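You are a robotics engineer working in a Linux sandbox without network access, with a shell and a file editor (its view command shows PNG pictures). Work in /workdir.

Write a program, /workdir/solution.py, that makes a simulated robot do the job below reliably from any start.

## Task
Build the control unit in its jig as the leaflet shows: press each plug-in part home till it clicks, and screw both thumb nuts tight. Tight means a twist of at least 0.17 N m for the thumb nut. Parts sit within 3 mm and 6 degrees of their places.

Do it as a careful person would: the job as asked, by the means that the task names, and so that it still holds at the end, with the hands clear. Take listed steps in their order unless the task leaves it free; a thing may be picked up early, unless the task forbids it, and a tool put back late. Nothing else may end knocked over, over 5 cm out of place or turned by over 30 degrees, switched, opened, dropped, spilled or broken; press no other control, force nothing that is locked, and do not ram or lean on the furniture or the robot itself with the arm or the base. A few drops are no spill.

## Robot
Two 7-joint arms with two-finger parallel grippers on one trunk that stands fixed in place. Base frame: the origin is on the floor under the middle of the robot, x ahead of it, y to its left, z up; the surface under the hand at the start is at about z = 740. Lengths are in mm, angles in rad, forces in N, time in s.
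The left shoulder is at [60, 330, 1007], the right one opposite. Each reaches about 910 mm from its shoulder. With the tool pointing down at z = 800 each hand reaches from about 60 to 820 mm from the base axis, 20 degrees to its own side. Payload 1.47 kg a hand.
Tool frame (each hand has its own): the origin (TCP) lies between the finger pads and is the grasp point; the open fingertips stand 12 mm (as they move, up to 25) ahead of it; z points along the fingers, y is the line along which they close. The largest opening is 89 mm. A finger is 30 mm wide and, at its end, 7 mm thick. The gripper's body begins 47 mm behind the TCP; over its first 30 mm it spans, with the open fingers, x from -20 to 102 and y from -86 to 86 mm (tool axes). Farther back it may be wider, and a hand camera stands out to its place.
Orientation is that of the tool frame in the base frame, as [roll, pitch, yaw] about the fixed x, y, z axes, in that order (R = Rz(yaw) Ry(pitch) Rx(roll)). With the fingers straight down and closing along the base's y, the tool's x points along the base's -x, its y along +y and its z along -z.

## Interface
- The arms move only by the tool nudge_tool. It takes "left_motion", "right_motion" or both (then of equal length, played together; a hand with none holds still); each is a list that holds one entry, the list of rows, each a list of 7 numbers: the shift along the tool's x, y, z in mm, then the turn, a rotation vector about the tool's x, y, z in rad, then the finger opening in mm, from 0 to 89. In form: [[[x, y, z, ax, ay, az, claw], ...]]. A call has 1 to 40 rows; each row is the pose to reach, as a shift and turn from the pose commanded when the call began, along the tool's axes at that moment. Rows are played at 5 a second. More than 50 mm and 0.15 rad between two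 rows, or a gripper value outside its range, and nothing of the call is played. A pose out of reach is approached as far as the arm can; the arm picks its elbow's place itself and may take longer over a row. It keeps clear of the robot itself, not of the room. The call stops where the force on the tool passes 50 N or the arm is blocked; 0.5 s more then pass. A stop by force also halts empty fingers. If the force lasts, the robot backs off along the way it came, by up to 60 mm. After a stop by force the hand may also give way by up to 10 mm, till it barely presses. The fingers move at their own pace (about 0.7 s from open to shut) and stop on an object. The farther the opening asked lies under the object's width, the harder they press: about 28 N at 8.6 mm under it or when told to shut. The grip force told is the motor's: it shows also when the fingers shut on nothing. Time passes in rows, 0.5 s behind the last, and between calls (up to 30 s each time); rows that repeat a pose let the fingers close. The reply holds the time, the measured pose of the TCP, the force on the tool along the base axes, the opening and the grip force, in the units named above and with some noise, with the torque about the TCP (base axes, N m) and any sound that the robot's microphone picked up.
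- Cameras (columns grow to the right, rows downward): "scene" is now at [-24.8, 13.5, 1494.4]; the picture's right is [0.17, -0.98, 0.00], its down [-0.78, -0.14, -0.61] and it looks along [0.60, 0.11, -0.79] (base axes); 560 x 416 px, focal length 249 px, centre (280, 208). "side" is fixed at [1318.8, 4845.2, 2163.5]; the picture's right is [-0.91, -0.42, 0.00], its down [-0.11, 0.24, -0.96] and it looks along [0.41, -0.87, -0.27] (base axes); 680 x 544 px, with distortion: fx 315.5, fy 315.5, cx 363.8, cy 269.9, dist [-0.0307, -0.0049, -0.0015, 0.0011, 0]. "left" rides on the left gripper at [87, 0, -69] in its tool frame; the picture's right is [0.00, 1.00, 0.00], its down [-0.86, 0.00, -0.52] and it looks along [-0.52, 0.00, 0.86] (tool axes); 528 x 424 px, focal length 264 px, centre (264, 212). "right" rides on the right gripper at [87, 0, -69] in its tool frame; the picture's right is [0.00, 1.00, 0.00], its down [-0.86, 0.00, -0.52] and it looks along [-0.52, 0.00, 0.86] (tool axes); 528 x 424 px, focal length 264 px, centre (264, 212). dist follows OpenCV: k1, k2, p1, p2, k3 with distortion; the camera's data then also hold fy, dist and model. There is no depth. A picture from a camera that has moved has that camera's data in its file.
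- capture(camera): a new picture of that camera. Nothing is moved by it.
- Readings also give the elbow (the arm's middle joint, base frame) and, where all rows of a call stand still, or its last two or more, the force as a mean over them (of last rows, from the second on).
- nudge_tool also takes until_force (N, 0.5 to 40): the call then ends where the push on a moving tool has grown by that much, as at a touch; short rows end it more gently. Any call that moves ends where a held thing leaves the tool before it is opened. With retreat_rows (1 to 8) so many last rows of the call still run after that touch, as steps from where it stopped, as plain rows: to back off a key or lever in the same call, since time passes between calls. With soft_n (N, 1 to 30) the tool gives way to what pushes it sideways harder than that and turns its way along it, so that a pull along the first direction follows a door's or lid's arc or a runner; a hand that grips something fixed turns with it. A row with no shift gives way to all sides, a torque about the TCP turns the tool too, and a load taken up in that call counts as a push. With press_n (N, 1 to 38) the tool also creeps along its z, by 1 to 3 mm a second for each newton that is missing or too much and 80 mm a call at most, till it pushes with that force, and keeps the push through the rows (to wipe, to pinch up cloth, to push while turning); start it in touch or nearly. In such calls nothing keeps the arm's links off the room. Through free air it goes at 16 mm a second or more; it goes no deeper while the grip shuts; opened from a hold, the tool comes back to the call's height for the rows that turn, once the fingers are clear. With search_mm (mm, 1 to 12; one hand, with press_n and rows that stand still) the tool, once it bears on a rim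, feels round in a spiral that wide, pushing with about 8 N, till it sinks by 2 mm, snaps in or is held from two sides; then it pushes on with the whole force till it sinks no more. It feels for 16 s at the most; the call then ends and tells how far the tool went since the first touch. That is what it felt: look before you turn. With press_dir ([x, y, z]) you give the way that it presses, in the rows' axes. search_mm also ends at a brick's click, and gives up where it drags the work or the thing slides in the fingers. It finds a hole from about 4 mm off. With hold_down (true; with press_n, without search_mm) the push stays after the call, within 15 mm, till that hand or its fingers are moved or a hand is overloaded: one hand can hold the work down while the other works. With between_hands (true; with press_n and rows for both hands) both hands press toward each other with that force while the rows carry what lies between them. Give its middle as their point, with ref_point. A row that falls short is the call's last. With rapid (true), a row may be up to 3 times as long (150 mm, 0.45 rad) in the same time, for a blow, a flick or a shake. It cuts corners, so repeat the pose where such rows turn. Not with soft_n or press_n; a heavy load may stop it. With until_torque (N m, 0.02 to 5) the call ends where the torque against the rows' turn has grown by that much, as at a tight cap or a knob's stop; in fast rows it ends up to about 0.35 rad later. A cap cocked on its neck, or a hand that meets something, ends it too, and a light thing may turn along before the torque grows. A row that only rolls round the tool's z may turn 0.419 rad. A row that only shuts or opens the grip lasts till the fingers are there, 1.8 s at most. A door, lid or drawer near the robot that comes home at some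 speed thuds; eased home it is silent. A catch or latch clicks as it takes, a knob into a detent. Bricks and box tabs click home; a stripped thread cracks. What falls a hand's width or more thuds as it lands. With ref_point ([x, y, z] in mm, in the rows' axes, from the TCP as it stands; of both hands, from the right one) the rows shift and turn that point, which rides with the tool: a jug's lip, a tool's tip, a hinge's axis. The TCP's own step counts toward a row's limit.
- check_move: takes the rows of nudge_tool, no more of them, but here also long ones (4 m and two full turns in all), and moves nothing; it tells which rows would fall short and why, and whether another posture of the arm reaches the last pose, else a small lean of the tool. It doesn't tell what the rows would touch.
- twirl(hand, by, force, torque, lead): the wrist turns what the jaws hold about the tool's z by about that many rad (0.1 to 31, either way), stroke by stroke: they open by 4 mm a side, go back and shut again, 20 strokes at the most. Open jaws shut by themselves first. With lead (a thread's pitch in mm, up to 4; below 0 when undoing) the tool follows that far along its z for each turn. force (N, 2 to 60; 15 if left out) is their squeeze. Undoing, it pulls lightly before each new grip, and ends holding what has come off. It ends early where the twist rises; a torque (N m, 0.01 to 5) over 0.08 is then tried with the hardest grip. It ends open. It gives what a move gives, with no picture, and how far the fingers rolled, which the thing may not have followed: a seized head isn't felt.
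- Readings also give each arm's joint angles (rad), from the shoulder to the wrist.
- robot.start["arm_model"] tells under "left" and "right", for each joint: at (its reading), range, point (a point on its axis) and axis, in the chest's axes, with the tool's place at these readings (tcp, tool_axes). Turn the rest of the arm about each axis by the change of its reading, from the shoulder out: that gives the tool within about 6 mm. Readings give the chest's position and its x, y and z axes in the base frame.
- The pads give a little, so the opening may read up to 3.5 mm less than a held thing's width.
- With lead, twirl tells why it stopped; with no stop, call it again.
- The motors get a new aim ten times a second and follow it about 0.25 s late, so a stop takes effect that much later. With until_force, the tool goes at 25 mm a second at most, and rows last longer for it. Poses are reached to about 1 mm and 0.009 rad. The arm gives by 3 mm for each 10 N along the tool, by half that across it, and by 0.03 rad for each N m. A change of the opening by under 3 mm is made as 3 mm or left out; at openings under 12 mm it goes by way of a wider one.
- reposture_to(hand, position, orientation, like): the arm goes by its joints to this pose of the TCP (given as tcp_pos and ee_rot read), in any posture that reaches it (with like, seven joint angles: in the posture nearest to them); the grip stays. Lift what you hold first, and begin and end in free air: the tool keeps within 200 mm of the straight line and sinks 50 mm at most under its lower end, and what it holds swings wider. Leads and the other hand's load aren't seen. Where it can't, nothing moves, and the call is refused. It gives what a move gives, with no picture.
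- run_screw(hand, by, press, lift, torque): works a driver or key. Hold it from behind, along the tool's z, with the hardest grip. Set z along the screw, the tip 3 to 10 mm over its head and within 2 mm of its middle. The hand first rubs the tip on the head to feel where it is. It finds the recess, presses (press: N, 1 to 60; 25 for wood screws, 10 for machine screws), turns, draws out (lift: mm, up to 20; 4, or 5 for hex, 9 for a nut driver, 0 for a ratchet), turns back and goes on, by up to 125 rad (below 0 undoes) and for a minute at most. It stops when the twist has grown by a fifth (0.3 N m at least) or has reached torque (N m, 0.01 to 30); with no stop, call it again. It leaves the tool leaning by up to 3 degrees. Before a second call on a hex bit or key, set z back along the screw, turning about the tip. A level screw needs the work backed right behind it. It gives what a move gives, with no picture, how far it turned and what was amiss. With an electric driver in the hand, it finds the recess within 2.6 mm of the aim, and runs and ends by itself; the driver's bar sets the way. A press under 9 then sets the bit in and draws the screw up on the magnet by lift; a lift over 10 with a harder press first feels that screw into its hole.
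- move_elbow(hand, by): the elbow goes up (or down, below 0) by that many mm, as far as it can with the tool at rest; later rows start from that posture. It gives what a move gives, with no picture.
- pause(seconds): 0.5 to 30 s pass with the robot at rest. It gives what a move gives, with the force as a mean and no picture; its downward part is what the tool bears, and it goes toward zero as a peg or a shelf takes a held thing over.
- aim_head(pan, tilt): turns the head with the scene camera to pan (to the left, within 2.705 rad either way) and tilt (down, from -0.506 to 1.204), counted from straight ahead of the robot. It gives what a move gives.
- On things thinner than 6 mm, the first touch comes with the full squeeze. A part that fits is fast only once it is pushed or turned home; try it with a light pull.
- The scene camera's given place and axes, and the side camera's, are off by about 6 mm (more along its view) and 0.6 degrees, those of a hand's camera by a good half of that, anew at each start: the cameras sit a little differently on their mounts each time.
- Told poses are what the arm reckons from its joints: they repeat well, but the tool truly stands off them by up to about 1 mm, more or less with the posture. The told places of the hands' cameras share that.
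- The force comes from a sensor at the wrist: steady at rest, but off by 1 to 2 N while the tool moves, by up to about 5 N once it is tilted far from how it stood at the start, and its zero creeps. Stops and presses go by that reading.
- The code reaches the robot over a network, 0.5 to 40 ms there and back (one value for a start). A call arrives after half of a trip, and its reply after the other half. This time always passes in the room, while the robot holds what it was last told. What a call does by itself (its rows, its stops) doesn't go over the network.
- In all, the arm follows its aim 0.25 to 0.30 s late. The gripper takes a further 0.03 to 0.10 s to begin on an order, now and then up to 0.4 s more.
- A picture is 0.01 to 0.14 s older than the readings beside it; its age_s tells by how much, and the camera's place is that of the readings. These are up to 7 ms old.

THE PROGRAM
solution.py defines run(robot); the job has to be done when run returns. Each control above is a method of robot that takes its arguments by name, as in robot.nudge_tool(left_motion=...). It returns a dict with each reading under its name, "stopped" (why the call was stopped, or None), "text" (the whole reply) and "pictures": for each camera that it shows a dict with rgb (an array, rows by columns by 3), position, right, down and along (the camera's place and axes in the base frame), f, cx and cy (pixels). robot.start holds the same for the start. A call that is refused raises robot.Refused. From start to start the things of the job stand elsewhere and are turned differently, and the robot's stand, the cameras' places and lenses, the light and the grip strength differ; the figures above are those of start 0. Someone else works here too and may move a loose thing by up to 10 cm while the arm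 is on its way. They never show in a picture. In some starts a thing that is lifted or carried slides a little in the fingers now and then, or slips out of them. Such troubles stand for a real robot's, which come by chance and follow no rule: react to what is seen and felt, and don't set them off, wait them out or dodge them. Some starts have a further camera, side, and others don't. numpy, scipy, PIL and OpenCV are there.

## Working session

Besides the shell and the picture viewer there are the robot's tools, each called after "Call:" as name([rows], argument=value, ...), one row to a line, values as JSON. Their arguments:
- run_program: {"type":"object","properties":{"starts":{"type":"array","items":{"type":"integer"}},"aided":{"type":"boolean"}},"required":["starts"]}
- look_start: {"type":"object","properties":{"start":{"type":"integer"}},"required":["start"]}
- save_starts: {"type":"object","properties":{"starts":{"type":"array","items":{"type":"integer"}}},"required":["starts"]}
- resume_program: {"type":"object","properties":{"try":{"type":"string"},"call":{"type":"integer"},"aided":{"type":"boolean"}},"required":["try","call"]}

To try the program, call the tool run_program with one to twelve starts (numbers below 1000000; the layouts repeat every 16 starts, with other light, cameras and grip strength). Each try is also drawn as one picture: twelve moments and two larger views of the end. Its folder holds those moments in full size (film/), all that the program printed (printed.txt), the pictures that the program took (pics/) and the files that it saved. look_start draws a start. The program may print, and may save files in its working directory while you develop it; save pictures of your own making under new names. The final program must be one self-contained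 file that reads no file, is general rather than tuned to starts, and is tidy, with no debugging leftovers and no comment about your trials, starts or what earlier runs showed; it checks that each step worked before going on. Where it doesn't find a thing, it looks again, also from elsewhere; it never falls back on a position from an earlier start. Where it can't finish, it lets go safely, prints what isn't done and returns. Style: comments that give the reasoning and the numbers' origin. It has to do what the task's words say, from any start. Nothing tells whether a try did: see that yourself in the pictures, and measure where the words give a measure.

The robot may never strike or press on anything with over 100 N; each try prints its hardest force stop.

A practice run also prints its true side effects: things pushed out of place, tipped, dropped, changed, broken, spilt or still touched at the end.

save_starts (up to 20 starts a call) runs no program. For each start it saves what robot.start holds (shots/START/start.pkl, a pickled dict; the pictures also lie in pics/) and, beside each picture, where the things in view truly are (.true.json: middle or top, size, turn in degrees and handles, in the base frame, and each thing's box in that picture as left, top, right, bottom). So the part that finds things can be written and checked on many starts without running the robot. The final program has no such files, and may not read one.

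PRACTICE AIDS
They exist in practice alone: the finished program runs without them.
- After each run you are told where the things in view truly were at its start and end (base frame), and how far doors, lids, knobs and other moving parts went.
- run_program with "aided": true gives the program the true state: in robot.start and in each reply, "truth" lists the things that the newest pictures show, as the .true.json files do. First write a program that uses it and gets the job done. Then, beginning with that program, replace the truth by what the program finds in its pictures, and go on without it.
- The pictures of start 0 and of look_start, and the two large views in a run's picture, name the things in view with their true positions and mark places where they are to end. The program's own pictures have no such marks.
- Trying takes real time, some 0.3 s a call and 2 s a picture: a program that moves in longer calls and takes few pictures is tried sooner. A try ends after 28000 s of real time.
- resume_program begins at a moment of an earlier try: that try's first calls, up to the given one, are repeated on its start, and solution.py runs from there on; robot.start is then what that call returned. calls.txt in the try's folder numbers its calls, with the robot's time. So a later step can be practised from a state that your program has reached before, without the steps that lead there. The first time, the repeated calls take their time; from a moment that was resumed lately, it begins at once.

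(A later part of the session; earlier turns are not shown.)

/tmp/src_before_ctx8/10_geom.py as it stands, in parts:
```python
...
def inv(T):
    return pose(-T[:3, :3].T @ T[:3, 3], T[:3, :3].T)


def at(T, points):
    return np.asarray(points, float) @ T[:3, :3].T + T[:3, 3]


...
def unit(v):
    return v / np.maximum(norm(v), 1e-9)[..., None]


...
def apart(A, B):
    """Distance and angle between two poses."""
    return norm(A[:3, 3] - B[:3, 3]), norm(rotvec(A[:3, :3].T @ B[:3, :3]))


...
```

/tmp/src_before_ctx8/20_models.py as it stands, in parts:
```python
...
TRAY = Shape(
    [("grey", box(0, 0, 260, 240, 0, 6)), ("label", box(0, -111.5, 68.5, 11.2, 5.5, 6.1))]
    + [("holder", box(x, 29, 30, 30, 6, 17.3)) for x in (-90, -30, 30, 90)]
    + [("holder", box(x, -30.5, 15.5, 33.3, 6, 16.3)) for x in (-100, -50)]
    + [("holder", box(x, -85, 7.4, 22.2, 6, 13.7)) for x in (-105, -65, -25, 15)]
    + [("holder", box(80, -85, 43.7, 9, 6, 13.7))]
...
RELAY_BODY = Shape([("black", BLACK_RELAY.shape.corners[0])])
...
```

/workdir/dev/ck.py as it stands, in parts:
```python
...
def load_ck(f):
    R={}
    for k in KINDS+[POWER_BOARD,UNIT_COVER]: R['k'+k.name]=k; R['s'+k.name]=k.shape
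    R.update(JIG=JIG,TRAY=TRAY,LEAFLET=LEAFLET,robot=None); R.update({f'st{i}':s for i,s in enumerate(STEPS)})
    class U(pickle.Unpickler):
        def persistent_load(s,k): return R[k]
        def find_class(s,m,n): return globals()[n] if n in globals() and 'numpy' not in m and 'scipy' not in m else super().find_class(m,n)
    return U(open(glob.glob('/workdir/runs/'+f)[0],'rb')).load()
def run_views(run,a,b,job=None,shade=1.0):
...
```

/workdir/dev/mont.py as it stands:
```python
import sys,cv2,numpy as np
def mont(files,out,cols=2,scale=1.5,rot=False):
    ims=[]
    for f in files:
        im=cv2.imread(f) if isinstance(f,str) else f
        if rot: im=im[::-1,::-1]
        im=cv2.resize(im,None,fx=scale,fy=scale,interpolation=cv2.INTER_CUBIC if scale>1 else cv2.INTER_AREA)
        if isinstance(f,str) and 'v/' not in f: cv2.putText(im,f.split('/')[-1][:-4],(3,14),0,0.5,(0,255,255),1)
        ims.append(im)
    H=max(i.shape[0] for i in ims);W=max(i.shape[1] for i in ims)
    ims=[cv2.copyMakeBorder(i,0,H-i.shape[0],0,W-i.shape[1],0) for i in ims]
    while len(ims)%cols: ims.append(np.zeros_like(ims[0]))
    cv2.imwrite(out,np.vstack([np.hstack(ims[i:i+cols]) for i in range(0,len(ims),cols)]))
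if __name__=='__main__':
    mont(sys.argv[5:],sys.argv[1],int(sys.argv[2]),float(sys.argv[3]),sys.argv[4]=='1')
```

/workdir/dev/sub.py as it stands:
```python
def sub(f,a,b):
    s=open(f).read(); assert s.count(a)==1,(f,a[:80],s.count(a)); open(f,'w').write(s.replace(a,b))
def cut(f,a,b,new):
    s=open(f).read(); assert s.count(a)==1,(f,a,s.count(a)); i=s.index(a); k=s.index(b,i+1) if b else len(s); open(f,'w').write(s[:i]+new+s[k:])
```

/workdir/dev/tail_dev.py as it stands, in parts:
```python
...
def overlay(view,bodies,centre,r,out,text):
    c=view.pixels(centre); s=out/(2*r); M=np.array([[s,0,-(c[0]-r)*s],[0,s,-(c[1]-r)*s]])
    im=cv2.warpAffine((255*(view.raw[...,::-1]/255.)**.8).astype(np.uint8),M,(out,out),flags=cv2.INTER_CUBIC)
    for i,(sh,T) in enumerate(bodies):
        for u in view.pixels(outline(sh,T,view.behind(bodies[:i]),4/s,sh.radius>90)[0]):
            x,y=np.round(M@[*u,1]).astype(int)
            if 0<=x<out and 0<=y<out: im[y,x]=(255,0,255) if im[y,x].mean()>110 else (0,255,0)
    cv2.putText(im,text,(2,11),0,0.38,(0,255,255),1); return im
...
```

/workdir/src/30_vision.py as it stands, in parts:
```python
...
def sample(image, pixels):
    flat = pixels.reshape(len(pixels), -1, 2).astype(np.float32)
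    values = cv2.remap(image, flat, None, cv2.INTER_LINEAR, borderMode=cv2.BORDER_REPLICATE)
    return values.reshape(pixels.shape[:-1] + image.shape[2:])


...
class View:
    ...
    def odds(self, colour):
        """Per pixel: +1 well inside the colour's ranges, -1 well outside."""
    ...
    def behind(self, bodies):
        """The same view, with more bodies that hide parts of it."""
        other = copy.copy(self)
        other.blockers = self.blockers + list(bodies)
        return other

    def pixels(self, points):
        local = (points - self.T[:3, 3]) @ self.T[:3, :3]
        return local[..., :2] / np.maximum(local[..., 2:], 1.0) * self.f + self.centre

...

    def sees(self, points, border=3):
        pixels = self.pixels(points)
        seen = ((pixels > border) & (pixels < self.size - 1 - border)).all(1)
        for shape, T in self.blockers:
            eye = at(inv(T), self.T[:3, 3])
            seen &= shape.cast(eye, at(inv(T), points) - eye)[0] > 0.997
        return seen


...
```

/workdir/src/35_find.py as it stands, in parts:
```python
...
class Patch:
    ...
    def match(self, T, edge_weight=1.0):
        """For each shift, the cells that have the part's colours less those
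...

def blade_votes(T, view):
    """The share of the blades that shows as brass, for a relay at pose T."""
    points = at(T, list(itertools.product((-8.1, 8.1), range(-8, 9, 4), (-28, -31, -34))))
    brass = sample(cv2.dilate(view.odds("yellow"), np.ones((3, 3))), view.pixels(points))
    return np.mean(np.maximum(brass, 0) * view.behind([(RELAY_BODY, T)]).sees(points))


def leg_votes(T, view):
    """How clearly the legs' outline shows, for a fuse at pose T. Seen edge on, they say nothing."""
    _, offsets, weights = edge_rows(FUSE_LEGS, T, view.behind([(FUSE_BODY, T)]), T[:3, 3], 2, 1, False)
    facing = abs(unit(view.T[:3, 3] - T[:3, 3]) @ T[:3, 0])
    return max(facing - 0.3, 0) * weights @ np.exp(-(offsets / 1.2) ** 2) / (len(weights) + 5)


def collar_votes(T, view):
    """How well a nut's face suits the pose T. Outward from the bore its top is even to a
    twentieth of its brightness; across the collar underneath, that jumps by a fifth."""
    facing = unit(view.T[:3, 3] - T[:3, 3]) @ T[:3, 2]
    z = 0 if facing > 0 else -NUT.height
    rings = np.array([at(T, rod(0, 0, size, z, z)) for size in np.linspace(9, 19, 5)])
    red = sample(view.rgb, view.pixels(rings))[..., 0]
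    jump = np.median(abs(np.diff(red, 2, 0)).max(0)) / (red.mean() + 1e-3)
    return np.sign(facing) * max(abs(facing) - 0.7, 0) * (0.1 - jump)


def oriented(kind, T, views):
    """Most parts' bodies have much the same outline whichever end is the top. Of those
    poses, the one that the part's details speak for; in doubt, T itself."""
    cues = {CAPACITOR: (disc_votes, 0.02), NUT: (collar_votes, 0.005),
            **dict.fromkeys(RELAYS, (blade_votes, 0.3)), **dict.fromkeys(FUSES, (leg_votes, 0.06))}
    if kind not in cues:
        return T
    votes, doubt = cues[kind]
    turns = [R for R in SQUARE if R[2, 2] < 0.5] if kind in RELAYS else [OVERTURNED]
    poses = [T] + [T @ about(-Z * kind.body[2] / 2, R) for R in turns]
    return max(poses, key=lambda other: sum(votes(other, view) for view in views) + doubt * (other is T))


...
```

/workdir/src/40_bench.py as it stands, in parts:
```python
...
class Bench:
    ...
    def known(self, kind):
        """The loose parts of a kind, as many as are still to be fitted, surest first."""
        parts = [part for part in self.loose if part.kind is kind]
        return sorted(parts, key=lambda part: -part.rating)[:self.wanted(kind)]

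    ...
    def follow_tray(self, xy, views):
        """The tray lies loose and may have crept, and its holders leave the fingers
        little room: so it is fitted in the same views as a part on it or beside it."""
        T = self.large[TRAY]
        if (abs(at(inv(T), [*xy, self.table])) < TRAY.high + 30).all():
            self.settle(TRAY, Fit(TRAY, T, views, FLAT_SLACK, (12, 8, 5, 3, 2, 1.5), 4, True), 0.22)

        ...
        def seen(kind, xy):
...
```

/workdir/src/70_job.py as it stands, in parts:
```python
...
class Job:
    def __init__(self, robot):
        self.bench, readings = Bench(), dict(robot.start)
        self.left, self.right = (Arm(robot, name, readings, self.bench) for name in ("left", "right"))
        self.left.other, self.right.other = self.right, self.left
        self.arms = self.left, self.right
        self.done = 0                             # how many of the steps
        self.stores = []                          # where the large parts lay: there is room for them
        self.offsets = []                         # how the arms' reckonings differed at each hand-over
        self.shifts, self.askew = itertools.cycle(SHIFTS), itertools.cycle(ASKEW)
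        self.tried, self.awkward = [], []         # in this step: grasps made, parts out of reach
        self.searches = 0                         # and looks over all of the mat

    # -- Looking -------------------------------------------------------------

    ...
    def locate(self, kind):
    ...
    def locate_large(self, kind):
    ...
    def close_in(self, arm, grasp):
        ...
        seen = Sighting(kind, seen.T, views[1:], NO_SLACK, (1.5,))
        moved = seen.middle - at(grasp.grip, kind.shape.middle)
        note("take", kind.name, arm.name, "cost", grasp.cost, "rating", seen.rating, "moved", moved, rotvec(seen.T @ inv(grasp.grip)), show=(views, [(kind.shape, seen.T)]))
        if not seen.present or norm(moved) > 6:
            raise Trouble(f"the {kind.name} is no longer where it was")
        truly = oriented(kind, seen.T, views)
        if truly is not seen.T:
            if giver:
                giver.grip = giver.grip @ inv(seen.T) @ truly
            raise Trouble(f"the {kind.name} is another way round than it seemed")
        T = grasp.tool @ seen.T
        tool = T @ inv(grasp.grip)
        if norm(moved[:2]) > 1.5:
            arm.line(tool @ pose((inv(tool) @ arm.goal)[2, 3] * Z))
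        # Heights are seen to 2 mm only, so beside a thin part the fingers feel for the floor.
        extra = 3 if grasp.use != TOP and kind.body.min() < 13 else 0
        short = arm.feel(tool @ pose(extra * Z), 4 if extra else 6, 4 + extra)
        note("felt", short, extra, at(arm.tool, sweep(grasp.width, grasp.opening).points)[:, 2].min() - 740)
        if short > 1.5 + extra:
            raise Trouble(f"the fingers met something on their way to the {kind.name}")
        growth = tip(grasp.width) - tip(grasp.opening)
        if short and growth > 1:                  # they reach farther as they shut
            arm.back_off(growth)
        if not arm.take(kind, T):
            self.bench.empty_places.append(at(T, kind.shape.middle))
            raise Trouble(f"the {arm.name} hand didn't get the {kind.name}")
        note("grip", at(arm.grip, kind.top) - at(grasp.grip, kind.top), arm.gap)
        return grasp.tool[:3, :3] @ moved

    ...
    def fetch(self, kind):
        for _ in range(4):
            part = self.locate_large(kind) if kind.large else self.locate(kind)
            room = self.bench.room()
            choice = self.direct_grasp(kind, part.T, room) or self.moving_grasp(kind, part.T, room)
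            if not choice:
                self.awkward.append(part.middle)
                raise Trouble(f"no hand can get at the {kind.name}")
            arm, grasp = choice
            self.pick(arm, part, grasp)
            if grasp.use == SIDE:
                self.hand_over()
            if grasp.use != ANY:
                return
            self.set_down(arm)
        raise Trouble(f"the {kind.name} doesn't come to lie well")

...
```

```bash
cd /workdir && python - <<'EOF'
import sys; sys.path.insert(0,'dev')
from sub import sub
sub('src/35_find.py','''    twentieth of its brightness; across the collar underneath, that jumps by a fifth."""''','''    twentieth of its brightness; across the collar underneath, that jumps by a fifth. So it
    does where a collar is looked for in thin air, and a jump doesn't prove one."""''')
sub('src/35_find.py','''    jump = np.median(abs(np.diff(red, 2, 0)).max(0)) / (red.mean() + 1e-3)
    return np.sign(facing) * max(abs(facing) - 0.7, 0) * (0.1 - jump)''','''    even = 0.1 - np.median(abs(np.diff(red, 2, 0)).max(0)) / (red.mean() + 1e-3)
    return max(abs(facing) - 0.7, 0) * (even if facing > 0 else min(-even, 0))''')
sub('src/35_find.py','''def blade_votes(T, view):
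    """The share of the blades that shows as brass, for a relay at pose T."""
    points = at(T, list(itertools.product((-8.1, 8.1), range(-8, 9, 4), (-28, -31, -34))))
    brass = sample(cv2.dilate(view.odds("yellow"), np.ones((3, 3))), view.pixels(points))
    return np.mean(np.maximum(brass, 0) * view.behind([(RELAY_BODY, T)]).sees(points))
''','''def relay_votes(T, view):
    """How much of the blades shows as brass and how much of the top as print, for a relay
    at pose T. Print counts more, because brass may as well be a nut in the background."""
    blades = at(T, list(itertools.product((-8.1, 8.1), range(-8, 9, 4), (-28, -31, -34))))
    brass = sample(cv2.dilate(view.odds("yellow"), np.ones((3, 3))), view.pixels(blades))
    top = at(T, list(itertools.product(range(-7, 8, 2), range(-7, 8, 2), [0])))
    printed = np.mean(sample(view.edges, view.pixels(top)) * view.sees(top))
    return (np.mean(np.maximum(brass, 0) * view.behind([(RELAY_BODY, T)]).sees(blades))
            + 4 * max(view.facing(T) - 0.3, 0) * max(printed - 0.2, 0))
''')
sub('src/35_find.py','(blade_votes, 0.3)','(relay_votes, 0.3)')
sub('src/35_find.py','''    facing = abs(unit(view.T[:3, 3] - T[:3, 3]) @ T[:3, 0])
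    return max(facing - 0.3, 0) * weights''','''    return max(abs(view.facing(T, X)) - 0.3, 0) * weights''')
sub('src/35_find.py','''    facing = unit(view.T[:3, 3] - T[:3, 3]) @ T[:3, 2]
    z = 0 if''','''    facing = view.facing(T)
    z = 0 if''')
sub('src/30_vision.py','''    def sees(self, points, border=3):''','''    def facing(self, T, axis=Z):
        """How squarely an axis of the pose T points at the camera, from -1 to 1."""
        return unit(at(inv(T), self.T[:3, 3])) @ axis

    def sees(self, points, border=3):''')
EOF
python dev/mont.py v/m.png 3 1.3 0 runs/022_start93/v/0155_take0.png runs/022_start93/v/0155_take1.png runs/022_start93/v/0183_take1.png; dev/tt 022_start93 140 215 tray module | head -12 | cut -c1-200
```

```text
141 ('logic module', [477, -85, 750], -127.0, 90)
```

View /workdir/v/m.png

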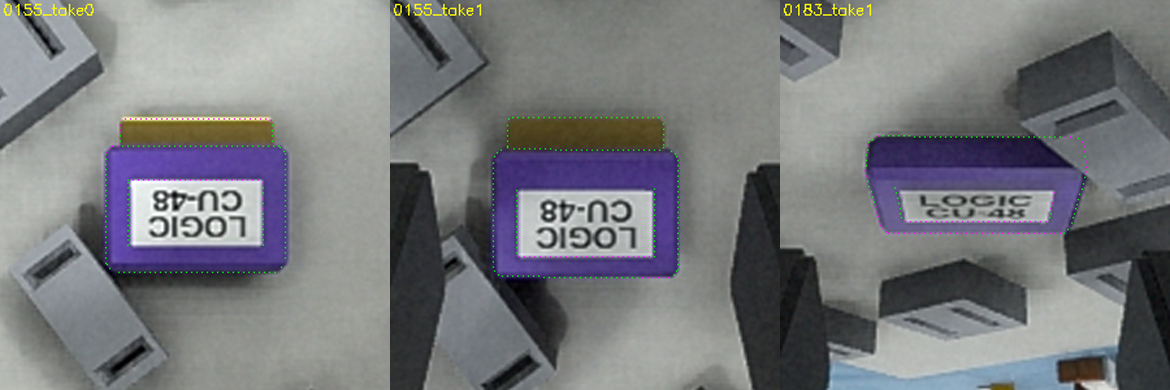

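```bash
cd /workdir && grep -n "TRAY" -B1 -A10 src/20_models.py | sed -n 1,40p; ls runs/022_start93/ck_* | head -5; grep -n "def overlay" -A16 dev/lib.py; W=110 dev/rp 022_start93 140 156
```

```text
82-
83:TRAY = Shape(
84-    [("grey", box(0, 0, 260, 240, 0, 6)), ("label", box(0, -111.5, 68.5, 11.2, 5.5, 6.1))]
85-    + [("holder", box(x, 29, 30, 30, 6, 17.3)) for x in (-90, -30, 30, 90)]
86-    + [("holder", box(x, -30.5, 15.5, 33.3, 6, 16.3)) for x in (-100, -50)]
87-    + [("holder", box(x, -85, 7.4, 22.2, 6, 13.7)) for x in (-105, -65, -25, 15)]
88-    + [("holder", box(80, -85, 43.7, 9, 6, 13.7))]
89-    + [("holder", rod(x, 89, 4, 6, 20, sides=8)) for x in (-105, -65)])
90-
91-# An A3 sheet that leans back; its frame lies in the middle of its lower edge.
92-SHEET = pose([0, 0, 4], turn(X * np.radians(60.5)))
93-LEAFLET = Shape([("grey", at(SHEET, box(0, 149.5, 420, 299, -2, 0)))])
runs/022_start93/ck_1013_held11.pkl
runs/022_start93/ck_1032_done12.pkl
runs/022_start93/ck_1078_held12.pkl
runs/022_start93/ck_107_held0.pkl
runs/022_start93/ck_1095_done13.pkl
9:def overlay(view,bodies,centre=None,r=40,out=260,creases=False,gamma=.8,text=None):
10-    if centre is None: c=view.size/2; rx,ry=view.size/2; s=out/(2*rx)
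11-    else: c=view.pixels(np.asarray(centre,float)); rx=ry=r; s=out/(2*r)
12-    M=np.array([[s,0,-(c[0]-rx)*s],[0,s,-(c[1]-ry)*s]])
13-    im=cv2.warpAffine((255*(view.raw[...,::-1]/255.)**gamma).astype(np.uint8),M,(int(2*rx*s),int(2*ry*s)),flags=cv2.INTER_CUBIC)
14-    for sh,T in bodies:
15-        P,_,_=outline(sh,T,view,4/s,creases)
16-        for u in view.pixels(P):
17-            x,y=np.round(M@[*u,1]).astype(int)
18-            if 0<=x<im.shape[1]-1 and 0<=y<im.shape[0]: im[y,x:x+1]=(255,0,255) if im[y,x].mean()>110 else (0,255,0)
19-    if text: cv2.putText(im,text,(2,11),0,0.38,(0,255,255),1)
20-    return im
21-def refine_shape(make,p0,groups,creases=False,its=6,reach=(3,2,2,1.5,1.5,1.5),sig=1.0,verbose=True):
22-    """make(p)->Shape or func(view); groups: list of [T,views,slack]; joint Gauss-Newton on sizes and poses."""
23-    names=list(p0); p=np.array([p0[k] for k in names],float); pi=p.copy()
24-    for it in range(its):
25-        cache={}
140 t=209.4 left 3 p=[511.7,198.1,815.7] F=[0.1,0.6,-0.3] gap=30.4 g=0.1
142 t=210.9 left 4 p=[510.7,198.3,909.5] F=[0.0,0.3,-0.3] gap=30.4 g=0.1
143 t=214.4 reposture_to left 0 p=[299.7,480.4,999.0] F=[0.0,0.1,-0.2] gap=30.4 g=0.0
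144 t=215.4 left 2 p=[300.0,480.4,999.2] F=[0.1,0.2,-0.1] gap=30.4 g=0.2
145 t=217.2 reposture_to right 0 p=[494.6,-133.1,911.0] F=[-0.3,0.6,0.4] gap=80.0 g=0.1
146 t=218.6 right 4 p=[494.5,-133.2,835.6] F=[-0.3,0.4,0.3] gap=80.0 g=0.0
148 t=220.4 right 6 p=[360.2,-94.9,835.9] F=[-0.4,0.2,0.6] gap=80.0 g=0.1
150 t=225.4 right 3 p=[360.3,-95.2,910.8] F=[-0.3,0.0,0.2] gap=80.0 g=0.1
151 t=228.4 reposture_to right 0 p=[418.6,-40.1,910.7] F=[-0.4,0.0,0.6] gap=80.0 g=0.1
152 t=229.9 right 5 p=[418.0,-41.4,799.2] F=[-0.2,-0.1,0.6] gap=53.8 g=0.1
154 t=231.7 right 6 p=[467.3,-77.8,794.2] F=[-0.2,0.0,0.4] gap=53.8 g=0.0
156 t=233.5 right 11 {uf: 4} p=[472.9,-80.7,782.1] F=[-0.1,-0.4,0.8] gap=53.8 g=0.1 {row 6: TOUCH}
```

```bash
cd /workdir && cat > /tmp/o.py <<'EOF'
import sys; sys.path.insert(0,'/workdir/dev')
from ck import *
job=load_ck('022_start93/ck_*done1.pkl'); vs=run_views('022_start93',147,155,job)
job.bench.follow_tray(np.array([477,-85.]),vs[:2])
T=job.bench.large[TRAY]
ims=[overlay(v,[(TRAY,T)],[477,-85,750],90,500,True) for v in vs[:3]]
cv2.imwrite('/workdir/v/m.png',np.hstack(ims))
EOF
python /tmp/o.py; cat src/60_grasp.py; grep -n "settle" runs/022_start93/log.txt | sed -n 8,14p
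```

```text
# ---------------------------------------------------------------------------
# Choosing a grasp. A part is fitted from a TOP grasp. One that lies is taken by a
# SIDE grasp, which leaves its top free for the other hand. Where neither can be
# had, ANY grasp serves to move it to a better place.
# ---------------------------------------------------------------------------
TOP, SIDE, ANY = "top", "side", "any"
PITCHES = np.radians([0, 15, -15, 30, -30, 45, -45])
FINGER_EDGE = 15.7                                # half a finger's width


@functools.lru_cache(256)
def sweep(width, opening):
    """The room that the fingers pass through as they shut."""
    end, inner, solids = max(tip(width), tip(opening)), width / 2 + 1, []
    for wide, thick, short in ((31.4, 7.6, 0), (15, 14.6, 9)):
        outer = opening / 2 + thick
        solids += [(None, box(0, side * (inner + outer) / 2, wide, outer - inner, -20, end - short))
                   for side in SIDES]
    return Shape(solids)


def hand_fits(room, tool, width, opening, margin=0.4):
    """Whether the hand has room to open and shut there."""
    return (room.clearance(sweep(width, opening), tool, margin) >= margin
            and room.clearance(hand_hull(round(opening), False), tool, 3) >= 3)


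class Grasp:
    """The tool's pose on a part at pose T, the part's width there and the opening to come with."""

    def __init__(self, kind, T, use, tool, width, play, cost):
        self.kind, self.T, self.tool, self.grip = kind, T, tool, inv(tool) @ T
        self.width, self.opening, self.cost = width, min(width + 2 * play, 89), cost
        self.use = use


def twins(kind, T):
    """The poses in which a part looks as it does at T and offers other grasps."""
    found = [T] + [T @ about(kind.shape.middle, turn(np.pi * X))] * kind.two_way
    if not kind.round:
        return found
    if abs(T[2, 2]) < 0.7:
        return [pose(twin[:3, 3], frame(Z, twin[:3, 2])) for twin in found]
    return [twin @ spin(step * np.pi / 12 * Z) for twin in found for step in range(6)]


@functools.lru_cache(None)
def holds(kind, square, use):
    """The ways to lay the fingers on a part, with the tool's axes along SQUARE[square]
    of the part's. Each is a cost, a pitch and the pose of the fingertips' middle, as
    seen from the middle of the part's body."""
    x_up, y_up, z_up = SQUARE[square][2].round()
    half = abs(SQUARE[square].T @ kind.body) / 2
    # Shift and depth place the tips' middle or, in a pitched grasp, their lower corner.
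    pitches, shifts = PITCHES, np.arange(-18, 19, 3)
    depths = half[2] - np.array([0.45, 1.2, 2.2, 3.5, 5, 6.5, 8.5, 11, 14, 18, 22])
    if use == TOP and z_up < 0:
        depths = kind.bite * np.array([1, 0.85, 0.7, 0.55]) - half[2]
        if not kind.large:
            pitches, shifts = [0], [0] if kind is NUT else [0, 4, -4, 8, -8]
    elif use == SIDE and x_up < 0:
        pitches, shifts = [0], [FINGER_EDGE + kind.bite + 1 - half[0]]
    elif use != ANY:
        return []
    # The pads meet a face of the body, or only a line: a cylinder's flank, a blade's end.
    face, margin, risk = half * [1, 0, 1], 0.0, 0.0
    if kind.round and not y_up:
        face, margin = half * abs(np.array([x_up, 0, z_up])), 1.5
    elif kind.round:
        face = 0.75 * face
    elif y_up and kind is not COPPER:
        face, margin, risk = half * X, 0.4, 4.0   # so squeezed, a part tends to spring out
    face = np.array(list(itertools.product(np.linspace(-0.9, 0.9, 9), [0], np.linspace(-0.9, 0.9, 9)))) * face
    found = []
    for pitch, shift, depth in itertools.product(pitches, shifts, depths[depths < 9]):
        tips = pose([shift, 0, depth], turn(pitch * Y)) @ pose(np.sign(pitch) * FINGER_EDGE * X)
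        x, _, z = at(inv(tips), face).T           # the pads end 1 mm short of the finger's edges
        covered = (abs(x) < FINGER_EDGE - 1 - margin) & (z < -1 - margin)
        overlap = -z[covered].min(initial=0)
        if covered.mean() >= 0.09 and overlap > 1.6:
            cost = 2 * abs(pitch) - np.log(covered.mean()) + abs(face[covered, 0].mean()) / 6
            found.append((cost + abs(shift) / 20 + max(risk, 3 * (3 - overlap)), pitch, tips))
    return found


def plan_grasp(arm, kind, T, use, room, accept=lambda grasp: True):
    """The best grasp that the arm reaches and has room for, or None. Steep, square, deep
    and centred grasps with much play beside the part come first. A skewed grasp
    leaves it to the shutting fingers to turn the part."""
    outward, choices, settings = towards(heading(T[:3, 3] - arm.chain.shoulder)), [], []
    skews = (0, 0.3, -0.3, 0.6, -0.6) if use == ANY and not kind.large else (0,)
    for twin, square, skew in itertools.product(twins(kind, T), range(len(SQUARE)), skews):
        R = SQUARE[square] @ turn(skew * Z)
        anchor = twin @ pose(kind.top - Z * kind.body[2] / 2, R)
        if anchor[2, 2] > -0.65 or skew and kind.round and abs(R[2, 2]) > 0.5:
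            continue
        width = abs(R[:, 1]) @ kind.body
        if use == ANY and not kind.large:
            across = at(inv(anchor) @ twin, kind.shape.points)[:, 1]
            width, anchor = np.ptp(across).round(1), anchor @ pose(Y * (across.min() + across.max()) / 2)
        cost = 8 * (1 + anchor[2, 2]) + 7 * abs(skew) - 0.2 * anchor[:3, 0] @ outward
        choices += [(cost + extra + 8 / play, len(settings), pitch, tips, play)
                    for extra, pitch, tips in holds(kind, square, use) for play in (7, 4.5, 2.5, 1.5)]
        settings.append((twin, anchor, width))
    close, ruled_out = room.around(at(T, kind.top), 55 + kind.body.max()), set()
    for cost, setting, pitch, tips, play in sorted(choices, key=lambda choice: choice[0]):
        if (setting, pitch) in ruled_out:
            continue
        twin, anchor, width = settings[setting]
        tool = anchor @ tips @ pose(-tip(width) * Z)
        if close.clearance(sweep(width, width + 2 * play), tool, 0.4) >= 0.4:
            grasp = Grasp(kind, twin, use, tool, width, play, cost)
            if (hand_fits(room, tool, width, grasp.opening) and arm.reaches(tool)
                    and arm.reaches(tool @ pose(-65 * Z)) and accept(grasp)):
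                return grasp
            ruled_out.add((setting, pitch))
    return None
39:[149] settle 0.31 [497.9 -99.2 739.5] [-0.001  0.001]
43:[163] settle 0.35 [497.9 -99.1 739.2] [-0.001  0.001]
47:[177] settle 0.33 [497.9 -99.1 739.3] [-0.001  0.   ]
51:[191] settle 0.34 [497.8 -99.  739. ] [-0.     0.001]
55:[205] settle 0.32 [497.4 -99.2 739.2] [-0.001  0.001]
62:[223] settle 0.32 [496.5 -99.5 739.4] [-0.001  0.001]
72:[251] settle 0.24 [498.6 -99.6 739.6] [-0.  0.]Traceback (most recent call last):
  File "/tmp/o.py", line 4, in <module>
    job.bench.follow_tray(np.array([477,-85.]),vs[:2])
    ~~~~~~~~~~~~~~~~~~~~~^^^^^^^^^^^^^^^^^^^^^^^^^^^^^
  File "/workdir/src/40_bench.py", line 79, in follow_tray
    self.settle(TRAY, Fit(TRAY, T, views, FLAT_SLACK, (12, 8, 5, 3, 2, 1.5), 4, True), 0.22)
    ~~~~~~~~~~~^^^^^^^^^^^^^^^^^^^^^^^^^^^^^^^^^^^^^^^^^^^^^^^^^^^^^^^^^^^^^^^^^^^^^^^^^^^^^
  File "/workdir/src/40_bench.py", line 64, in settle
    note("settle", fit and fit.support, fit and fit.T[:3, 3], fit and fit.T[2, :2])
    ^^^^
NameError: name 'note' is not defined. Did you mean: 'None'?
```

View /workdir/v/m.png

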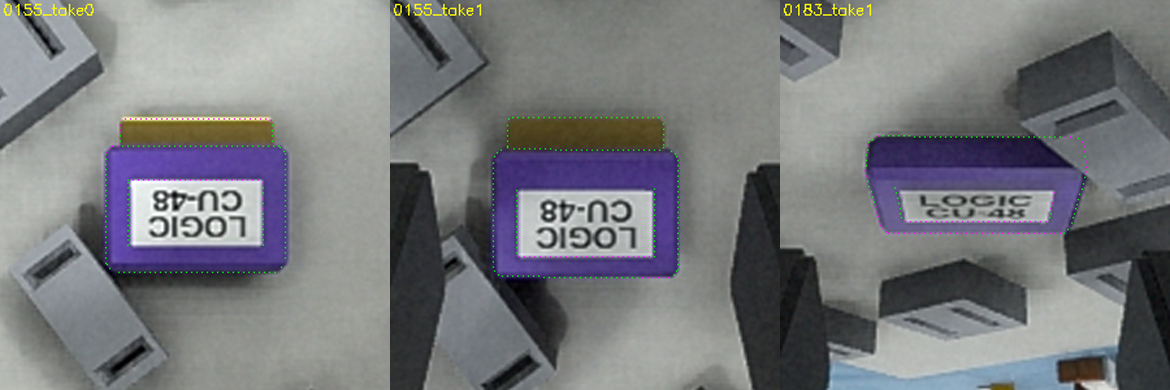

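```bash
cd /workdir && grep -q "^def note" dev/lib.py || echo 'def note(*a,**k): pass' >> dev/lib.py; python /tmp/o.py; sed -n 38,46p runs/022_start93/log.txt | cut -c1-200
```

```text
[141] after power board 0.74 [ 0.7  0.4 -0. ]
[149] settle 0.31 [497.9 -99.2 739.5] [-0.001  0.001]
[155] take logic module right cost 4.15 rating 0.89 moved [-1.1 -0.7  0.3] [-0. -0. -0.]
[156] felt 9.47 3 12.7
logic module: the fingers met something on their way to the logic module
[163] settle 0.35 [497.9 -99.1 739.2] [-0.001  0.001]
[169] take logic module right cost 4.15 rating 0.91 moved [-1.2 -0.7  0.3] [-0.    -0.     0.007]
[170] felt 9.8 3 12.82
logic module: the fingers met something on their way to the logic module
```

View /workdir/v/m.png

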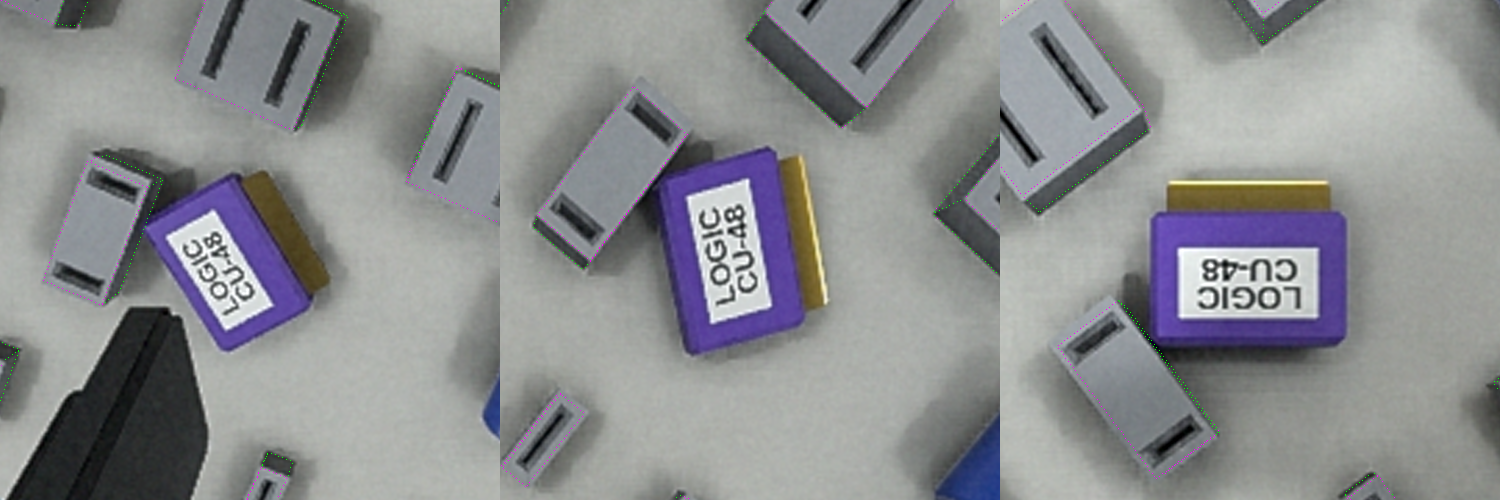

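```bash
cd /workdir && grep -n "^class Part" -A22 src/35_find.py; python - <<'EOF'
import sys; sys.path.insert(0,'dev')
from sub import sub
f='src/70_job.py'
sub(f,'''                giver.grip = giver.grip @ inv(seen.T) @ truly
''','''                giver.grip = giver.grip @ inv(seen.T) @ truly
            else:
                self.corrected = min(self.bench.known(kind), key=lambda part: apart(part.T, grasp.T)[0])
                self.corrected.T = grasp.tool @ truly
''')
sub(f,'''            part = self.locate_large(kind) if kind.large else self.locate(kind)
            room = self.bench.room()
''','''            part = self.corrected or (self.locate_large if kind.large else self.locate)(kind)
            self.corrected, room = None, self.bench.room()
''')
sub(f,'''        self.searches = 0                         # and looks over all of the mat
''','''        self.searches = 0                         # and looks over all of the mat
        self.corrected = None                     # a part just seen better than from above
''')
sub(f,'''        if short > 1.5 + extra:
''','''        if short > 1.5 + extra:
            self.tried.append(grasp.tool)         # it would end the same way again
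''')
EOF
W=150 dev/rp 022_start102 606 628; dev/sq 022_start102 600 660 | fold -w 200; grep -n "limit" runs/022_start94/replies.txt | cut -c1-250
```

```text
192:class Part:
193-    """A part of some kind at pose T, and how sure that is."""
194-
195-    def __init__(self, kind, T, rating=1.0):
196-        self.kind, self.T, self.rating, self.middle = kind, T, rating, at(T, kind.shape.middle)
197-
198-    def overlaps(self, other):
199-        """Whether the two claim the same place, as seen from above."""
200-        level = pose(Z * (self.middle[2] - other.middle[2]))
201-        step = inv(self.T) @ level @ other.T
202-        ours, theirs = self.kind.shape, other.kind.shape
203-        return norm(self.middle - other.middle) < 45 and any(
204-            ((points > shape.low) & (points < shape.high)).all(1).mean() > 0.15
205-            for shape, points in ((ours, at(step, theirs.skin)), (theirs, at(inv(step), ours.skin))))
206-
207-
208-class Sighting(Part):
209-    """A fit of a part, rated by its edges and, if it is small, by its colours."""
210-
211-    def __init__(self, kind, T, views, slack=LOOSE_SLACK, reaches=(4, 3, 2, 1.5), creases=False):
212-        fit = Fit(kind.shape, T, views, slack, reaches, 5 if kind.large else 2, creases or kind.large)
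213-        super().__init__(kind, fit.T, 2 * fit.support)
214-        self.support = fit.support
606 t=886.4 left 16 p=[465.6,198.5,829.4] F=[-0.3,-0.5,0.0] gap=4.9 g=26.3
607 t=887.3 left 2 p=[465.6,198.0,829.3] F=[0.1,-0.5,0.1] gap=4.9 g=26.0
609 t=888.8 left 5 p=[465.8,252.7,819.7] F=[-0.1,-0.6,0.1] gap=4.9 g=26.4
611 t=889.8 left 1 p=[466.8,252.0,811.9] F=[0.3,-0.3,0.2] gap=4.9 g=26.5
612 t=892.0 left 9 {uf: 5} p=[466.9,251.9,808.2] F=[0.5,-0.2,0.2] gap=4.9 g=26.4 {row 9: TOUCH}
613 t=894.2 left 8 {'press_n': 9,'search_mm': 2} p=[467.5,251.3,807.2] F=[-0.6,0.0,1.2] gap=0.0 g=22.0 {row 8: the held thing left the tool; the comma
614 t=897.3 left 13 {uf: 20} p=[467.7,251.0,867.1] F=[0.1,-0.3,0.2] gap=0.0 g=22.2
615 t=899.0 left 5 p=[377.9,205.7,835.2] F=[0.1,0.1,0.4] gap=79.7 g=0.1
617 t=900.7 left 6 p=[445.6,319.3,834.9] F=[0.1,-0.2,0.4] gap=79.7 g=0.0
619 t=904.3 left 4 p=[415.5,251.6,851.2] F=[0.0,0.0,0.2] gap=19.2 g=0.0
621 t=906.0 left 6 p=[465.6,252.1,815.8] F=[0.2,-0.4,0.2] gap=19.2 g=0.1
623 t=908.9 left 11 {uf: 4} p=[467.0,252.3,794.5] F=[0.0,0.0,0.4] gap=19.2 g=0.1
624 t=909.8 left 1 p=[467.0,252.3,794.5] F=[0.1,-0.2,0.5] gap=5.1 g=26.6
625 t=911.3 left 5 {uf: 15} p=[468.0,252.6,814.5] F=[2.3,-0.7,-1.8] gap=4.9 g=26.7
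626 t=913.3 left 11 p=[472.6,314.6,845.0] F=[0.0,0.2,-1.2] gap=5.1 g=26.5 {row 7: the force on the tool passed its limit at 50 N (the readings are fro
627 t=915.3 left 7 p=[489.8,456.5,788.8] F=[0.0,-0.5,0.2] gap=5.1 g=26.7
628 t=916.0 left 1 p=[489.0,456.0,787.7] F=[0.3,-0.3,0.3] gap=5.1 g=26.3
!red fuse slipped out of the left hand 622l c1.07 r0.53 f0.0@30.06 SET !left arm stopped: stopped in row 7 (left hand): the force on the tool passed its limit at 50 N SET !it can't be fitted as it is 
held 641l c1.54 r-0.49 !red fuse is no longer where it was 658l c1.61 r0.9 f0.0@-0.37 
1218:1218 t=2013.8 nudge_tool left 3 {'until_force': 15} p=[346.2, 202.4, 791.6] F=[-1.4, 1.6, 0.2] M=[-0.23, -0.24, 0.0] gap=22.0 g=0.1 {'stopped': 'stopped in row 3 (left hand): the force on the tool passed its limit at 50 N (the readings are from 
```

```bash
cd /workdir && dev/tt 022_start102 605 645 "red fuse" "board" | cut -c1-200 | head -30; sed -n '/^\[60[0-9]\]/,/^\[64/p' runs/022_start102/log.txt | cut -c1-200 | head -30; W=170 dev/rp 022_start94 1195 1240
```

```text
608 ('power board', [510, 200, 772], -90.0, 0) ('red fuse', [466, 198, 799], -90.0, 0)
610 ('power board', [510, 200, 772], -90.0, 0) ('red fuse', [466, 253, 789], -90.0, 0)
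616 ('power board', [510, 200, 772], -90.0, 0) ('red fuse', [468, 253, 774], -90.0, 1)
633 ('power board', [510, 199, 776], -90.0, 2) ('red fuse', [492, 450, 742], -74.0, 90)
641 ('power board', [510, 199, 776], -90.0, 2) ('red fuse', [477, 365, 742], -67.0, 90)
[600] grip [-0.2  0.   0.4] 5.1
[606] carried 90.2 15 0.81 [ 0.3  0.  -0.3  0.   0.  -0.  -0. ]
[610] held red fuse [ 1.1  0.9 -2.2 -0.6 -4.1 -0.6] [ 0.1 -0.   0.7] [-0.    -0.005 -0.   ]
[610] refit 0.29 [ 0.8 -0.8 -0.1] [ 0.    -0.     0.002]
[610] base
[612] lowered [ 0.6 -0.1  6.5]
[613] bear 9 {'search_mm': 2} [-0.6  0.   1.2] [467.1 251.  807.6] False
red fuse: the red fuse slipped out of the left hand
[622] take red fuse left cost 1.07 rating 0.53 moved [ 1.3  0.1 -0.2] [-0.    -0.    -0.002]
[623] felt 0.0 3 30.06
[624] grip [-0.2 -0.  -2.9] 5.1
[625] lifted 20 [ 2.1 -0.3 -2. ]
[625] set down red fuse [488. 456. 759.]
red fuse: the left arm stopped: stopped in row 7 (left hand): the force on the tool passed its limit at 50 N (the readings are from after the stop); the commanded pose is now the measured one
[626] set down red fuse [488. 456. 759.]
red fuse: it can't be fitted as it is held
[641] take red fuse left cost 1.54 rating -0.49 moved [-0.1 -0.3 -2.2] [ 0.     0.    -0.003]
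1195 t=1952.1 left 6 p=[514.8,383.9,838.4] F=[-1.3,1.6,0.2] gap=36.5 g=0.0
1196 t=1977.1 twirl left 0 {'by': 31,'force': 20,'lead': np.float64(0.8),'torque': 0.25} p=[515.5,383.9,838.0] F=[-1.3,1.5,0.1] gap=37.5 g=0.3 {'stopped': 'the twist at t
1197 t=1978.8 left 6 p=[515.1,384.1,838.4] F=[-1.2,1.4,0.2] gap=37.5 g=0.0
1198 t=1990.2 twirl left 0 {'by': 31,'force': 20,'lead': np.float64(0.8),'torque': 0.25} p=[515.0,384.0,838.4] F=[-1.2,1.5,0.1] gap=36.8 g=0.0 {'stopped': 'the twist at t
1199 t=1990.9 left 1 p=[515.0,384.0,838.4] F=[-1.2,1.5,0.2] gap=36.8 g=0.1
1200 t=1992.1 left 3 p=[515.2,384.1,863.4] F=[-1.2,1.4,0.2] gap=36.8 g=0.1
1201 t=1992.8 left 1 p=[514.7,384.1,859.0] F=[-1.2,1.4,0.2] gap=0.0 g=22.7
1202 t=1996.2 left 19 {uf: 4} p=[515.1,384.0,845.0] F=[-1.4,1.5,0.7] gap=0.0 g=22.9 {row 15: TOUCH}
1203 t=1997.4 left 1 p=[515.0,384.0,844.9] F=[-1.2,1.5,0.4] gap=38.0 g=0.2
1204 t=1998.5 left 3 p=[515.0,384.4,869.8] F=[-1.3,1.5,0.3] gap=38.0 g=0.1
1205 t=1999.6 left 2 p=[514.8,384.1,909.3] F=[-1.3,1.5,0.1] gap=38.0 g=0.0
1206 t=2001.7 reposture_to left 0 p=[259.4,187.4,909.7] F=[-1.1,1.4,0.4] gap=38.0 g=0.1
1207 t=2003.2 left 2 p=[259.5,187.6,892.8] F=[-1.2,1.5,0.2] gap=80.5 g=0.0
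1209 t=2005.0 left 6 p=[360.1,244.0,834.7] F=[-2.1,1.5,0.2] gap=80.5 g=0.1
1211 t=2006.5 left 4 p=[300.9,225.2,820.8] F=[-1.2,1.5,0.4] gap=38.8 g=0.0
1213 t=2008.3 left 6 p=[345.0,202.7,786.2] F=[-1.3,1.6,0.4] gap=38.8 g=0.1
1215 t=2010.3 left 7 {uf: 6} p=[345.5,202.5,770.8] F=[-1.4,1.6,0.5] gap=38.8 g=0.0
1216 t=2011.3 left 1 p=[345.6,202.4,770.9] F=[-1.4,1.5,0.8] gap=24.8 g=25.5
1217 t=2012.2 left 2 {uf: 15} p=[345.7,202.7,777.8] F=[-1.5,1.5,-0.1] gap=24.8 g=25.4
1218 t=2013.8 left 3 {uf: 15} p=[346.2,202.4,791.6] F=[-1.4,1.6,0.2] gap=22.0 g=0.1 {row 3: the force on the tool passed its limit at 50 N (the readings are from after th
1219 t=2015.5 left 6 p=[346.5,202.1,779.1] F=[-11.4,8.0,29.9] gap=15.5 g=2.2
1220 t=2017.8 left 1 p=[346.5,201.6,779.3] F=[-1.4,1.6,0.3] gap=38.8 g=0.0
1221 t=2020.9 left 13 {uf: 20} p=[345.5,202.4,830.8] F=[-1.4,1.6,0.0] gap=38.8 g=0.1
1222 t=2022.1 left 3 p=[345.5,202.5,909.8] F=[-1.6,1.9,0.3] gap=38.8 g=0.1
1223 t=2023.9 reposture_to left 0 p=[304.3,151.2,908.9] F=[-1.2,1.6,0.1] gap=38.8 g=0.1
1224 t=2025.1 left 3 p=[304.7,150.8,863.8] F=[-1.3,1.6,0.5] gap=80.0 g=0.0
1226 t=2026.9 left 6 p=[335.8,280.6,843.2] F=[-1.3,1.5,0.3] gap=80.0 g=0.0
1228 t=2028.4 left 4 p=[299.7,226.4,820.7] F=[-1.1,1.5,0.3] gap=39.2 g=0.1
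1230 t=2030.2 left 6 p=[343.7,202.5,785.4] F=[-1.2,1.4,0.5] gap=39.2 g=0.0
1232 t=2032.2 left 7 {uf: 6} p=[344.0,203.0,770.2] F=[-1.2,1.4,0.5] gap=39.2 g=0.1
1233 t=2033.4 left 1 p=[344.1,203.0,770.3] F=[-1.1,1.3,0.7] gap=24.8 g=24.5
1234 t=2034.3 left 2 {uf: 15} p=[343.8,203.2,777.0] F=[-1.1,1.5,-0.1] gap=24.8 g=24.5
1235 t=2035.5 left 3 {uf: 15} p=[344.2,203.2,790.6] F=[-1.3,1.4,-0.3] gap=24.8 g=24.0
1236 t=2037.7 left 8 p=[464.8,216.2,866.6] F=[-1.1,1.7,-0.1] gap=24.8 g=24.8
1237 t=2038.6 left 2 p=[464.3,216.0,866.5] F=[-1.3,1.6,-0.1] gap=24.8 g=24.6
1239 t=2040.2 left 5 p=[514.6,216.3,856.2] F=[-1.4,1.6,0.0] gap=24.8 g=24.5
```

```bash
cd /workdir && ls runs/022_start102/v | grep -E "^0(59|60|61|62|64)" | grep png | tr '\n' ' '; python dev/mont.py v/m.png 4 1.2 0 runs/022_start102/v/059*take1.png runs/022_start102/v/06[01]*.png runs/022_start102/v/0622*.png
```

```text
0598_take0.png 0598_take1.png 0610_base0.png 0622_take0.png 0622_take1.png 0641_take0.png 0641_take1.png 
```

View /workdir/v/m.png

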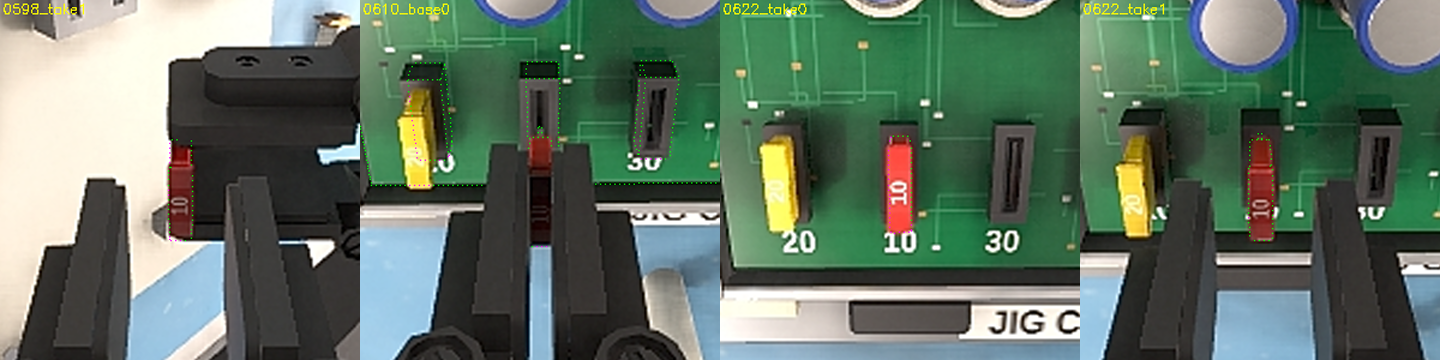

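```bash
cd /workdir && python - <<'EOF'
import glob,re,numpy as np,collections
D=collections.defaultdict(list)
for f in glob.glob('runs/02[02]_*/log.txt'):
    k=None
    for l in open(f):
        m=re.match(r'\[(\d+)\] take (.*) (left|right) cost',l)
        if m: k=m[2].split()[-1]
        m=re.match(r'\[(\d+)\] lifted (\d+) \[(.*)\]',l)
        if m: D[k].append([*map(float,m[3].split()),int(f.split('start')[1].split('/')[0]),int(m[1])])
for k,v in D.items():
    v=np.array(v); print(k,len(v),'z',np.percentile(v[:,2],[0,2,50,100]).round(1),'xy',np.percentile(np.hypot(v[:,0],v[:,1]),[50,98,100]).round(1))
n=0
for f in glob.glob('runs/02[02]_*/replies.txt'):
    last={}
    L=[l for l in open(f) if ' gap=' in l and 'gap=None' not in l]
    rows=[(l.split()[3],float(l.split('gap=')[1].split()[0]),float(l.split(' g=')[1].split()[0]),l.split()[0]) for l in L]
    for h in ('left','right'):
        r=[x for x in rows if x[0]==h]
        for a,b,c in zip(r,r[1:],r[2:]):
            if a[2]>15 and b[2]<15 and c[2]>15 and abs(a[1]-c[1])<2 and a[1]>2: print(f[5:17],a,b,c)
EOF
grep "^1218" runs/022_start94/replies.txt | cut -c200-700; dev/tt 022_start94 1205 1232 nut | cut -c1-200
```

```text
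block 18 z [-1.3 -1.2 -0.9 -0.7] xy [0.2 0.5 0.6]
board 10 z [-2.2 -2.2 -1.8 -1.6] xy [0.2 0.5 0.6]
module 16 z [-0.8 -0.7 -0.2  0.1] xy [0.3 0.6 0.6]
capacitor 38 z [-0.7 -0.6 -0.3  0.5] xy [0.2 0.6 0.6]
relay 86 z [-1.4 -0.8 -0.5  0.3] xy [0.3 0.6 1.1]
fuse 58 z [-2.  -0.6 -0.1  0.3] xy [0.2 0.5 2.1]
link 23 z [-0.7 -0.7 -0.3  0.1] xy [0.2 0.6 0.6]
spacer 19 z [-0.7 -0.7 -0.2  0.6] xy [0.2 0.6 0.6]
cover 11 z [-2.5 -2.5 -2.1 -1.4] xy [0.3 0.7 0.7]
nut 44 z [-1.2 -1.1 -0.5  0. ] xy [0.2 0.5 0.5]
ssed its limit at 50 N (the readings are from after the stop); the commanded pose is now the measured one'}
1208 ('thumb nut', [515, 384, 813], 77.0, 0) ('thumb nut', [346, 202, 747], 119.0, 0)
1225 ('thumb nut', [515, 384, 813], 77.0, 0) ('thumb nut', [345, 203, 747], 117.0, 0)
```

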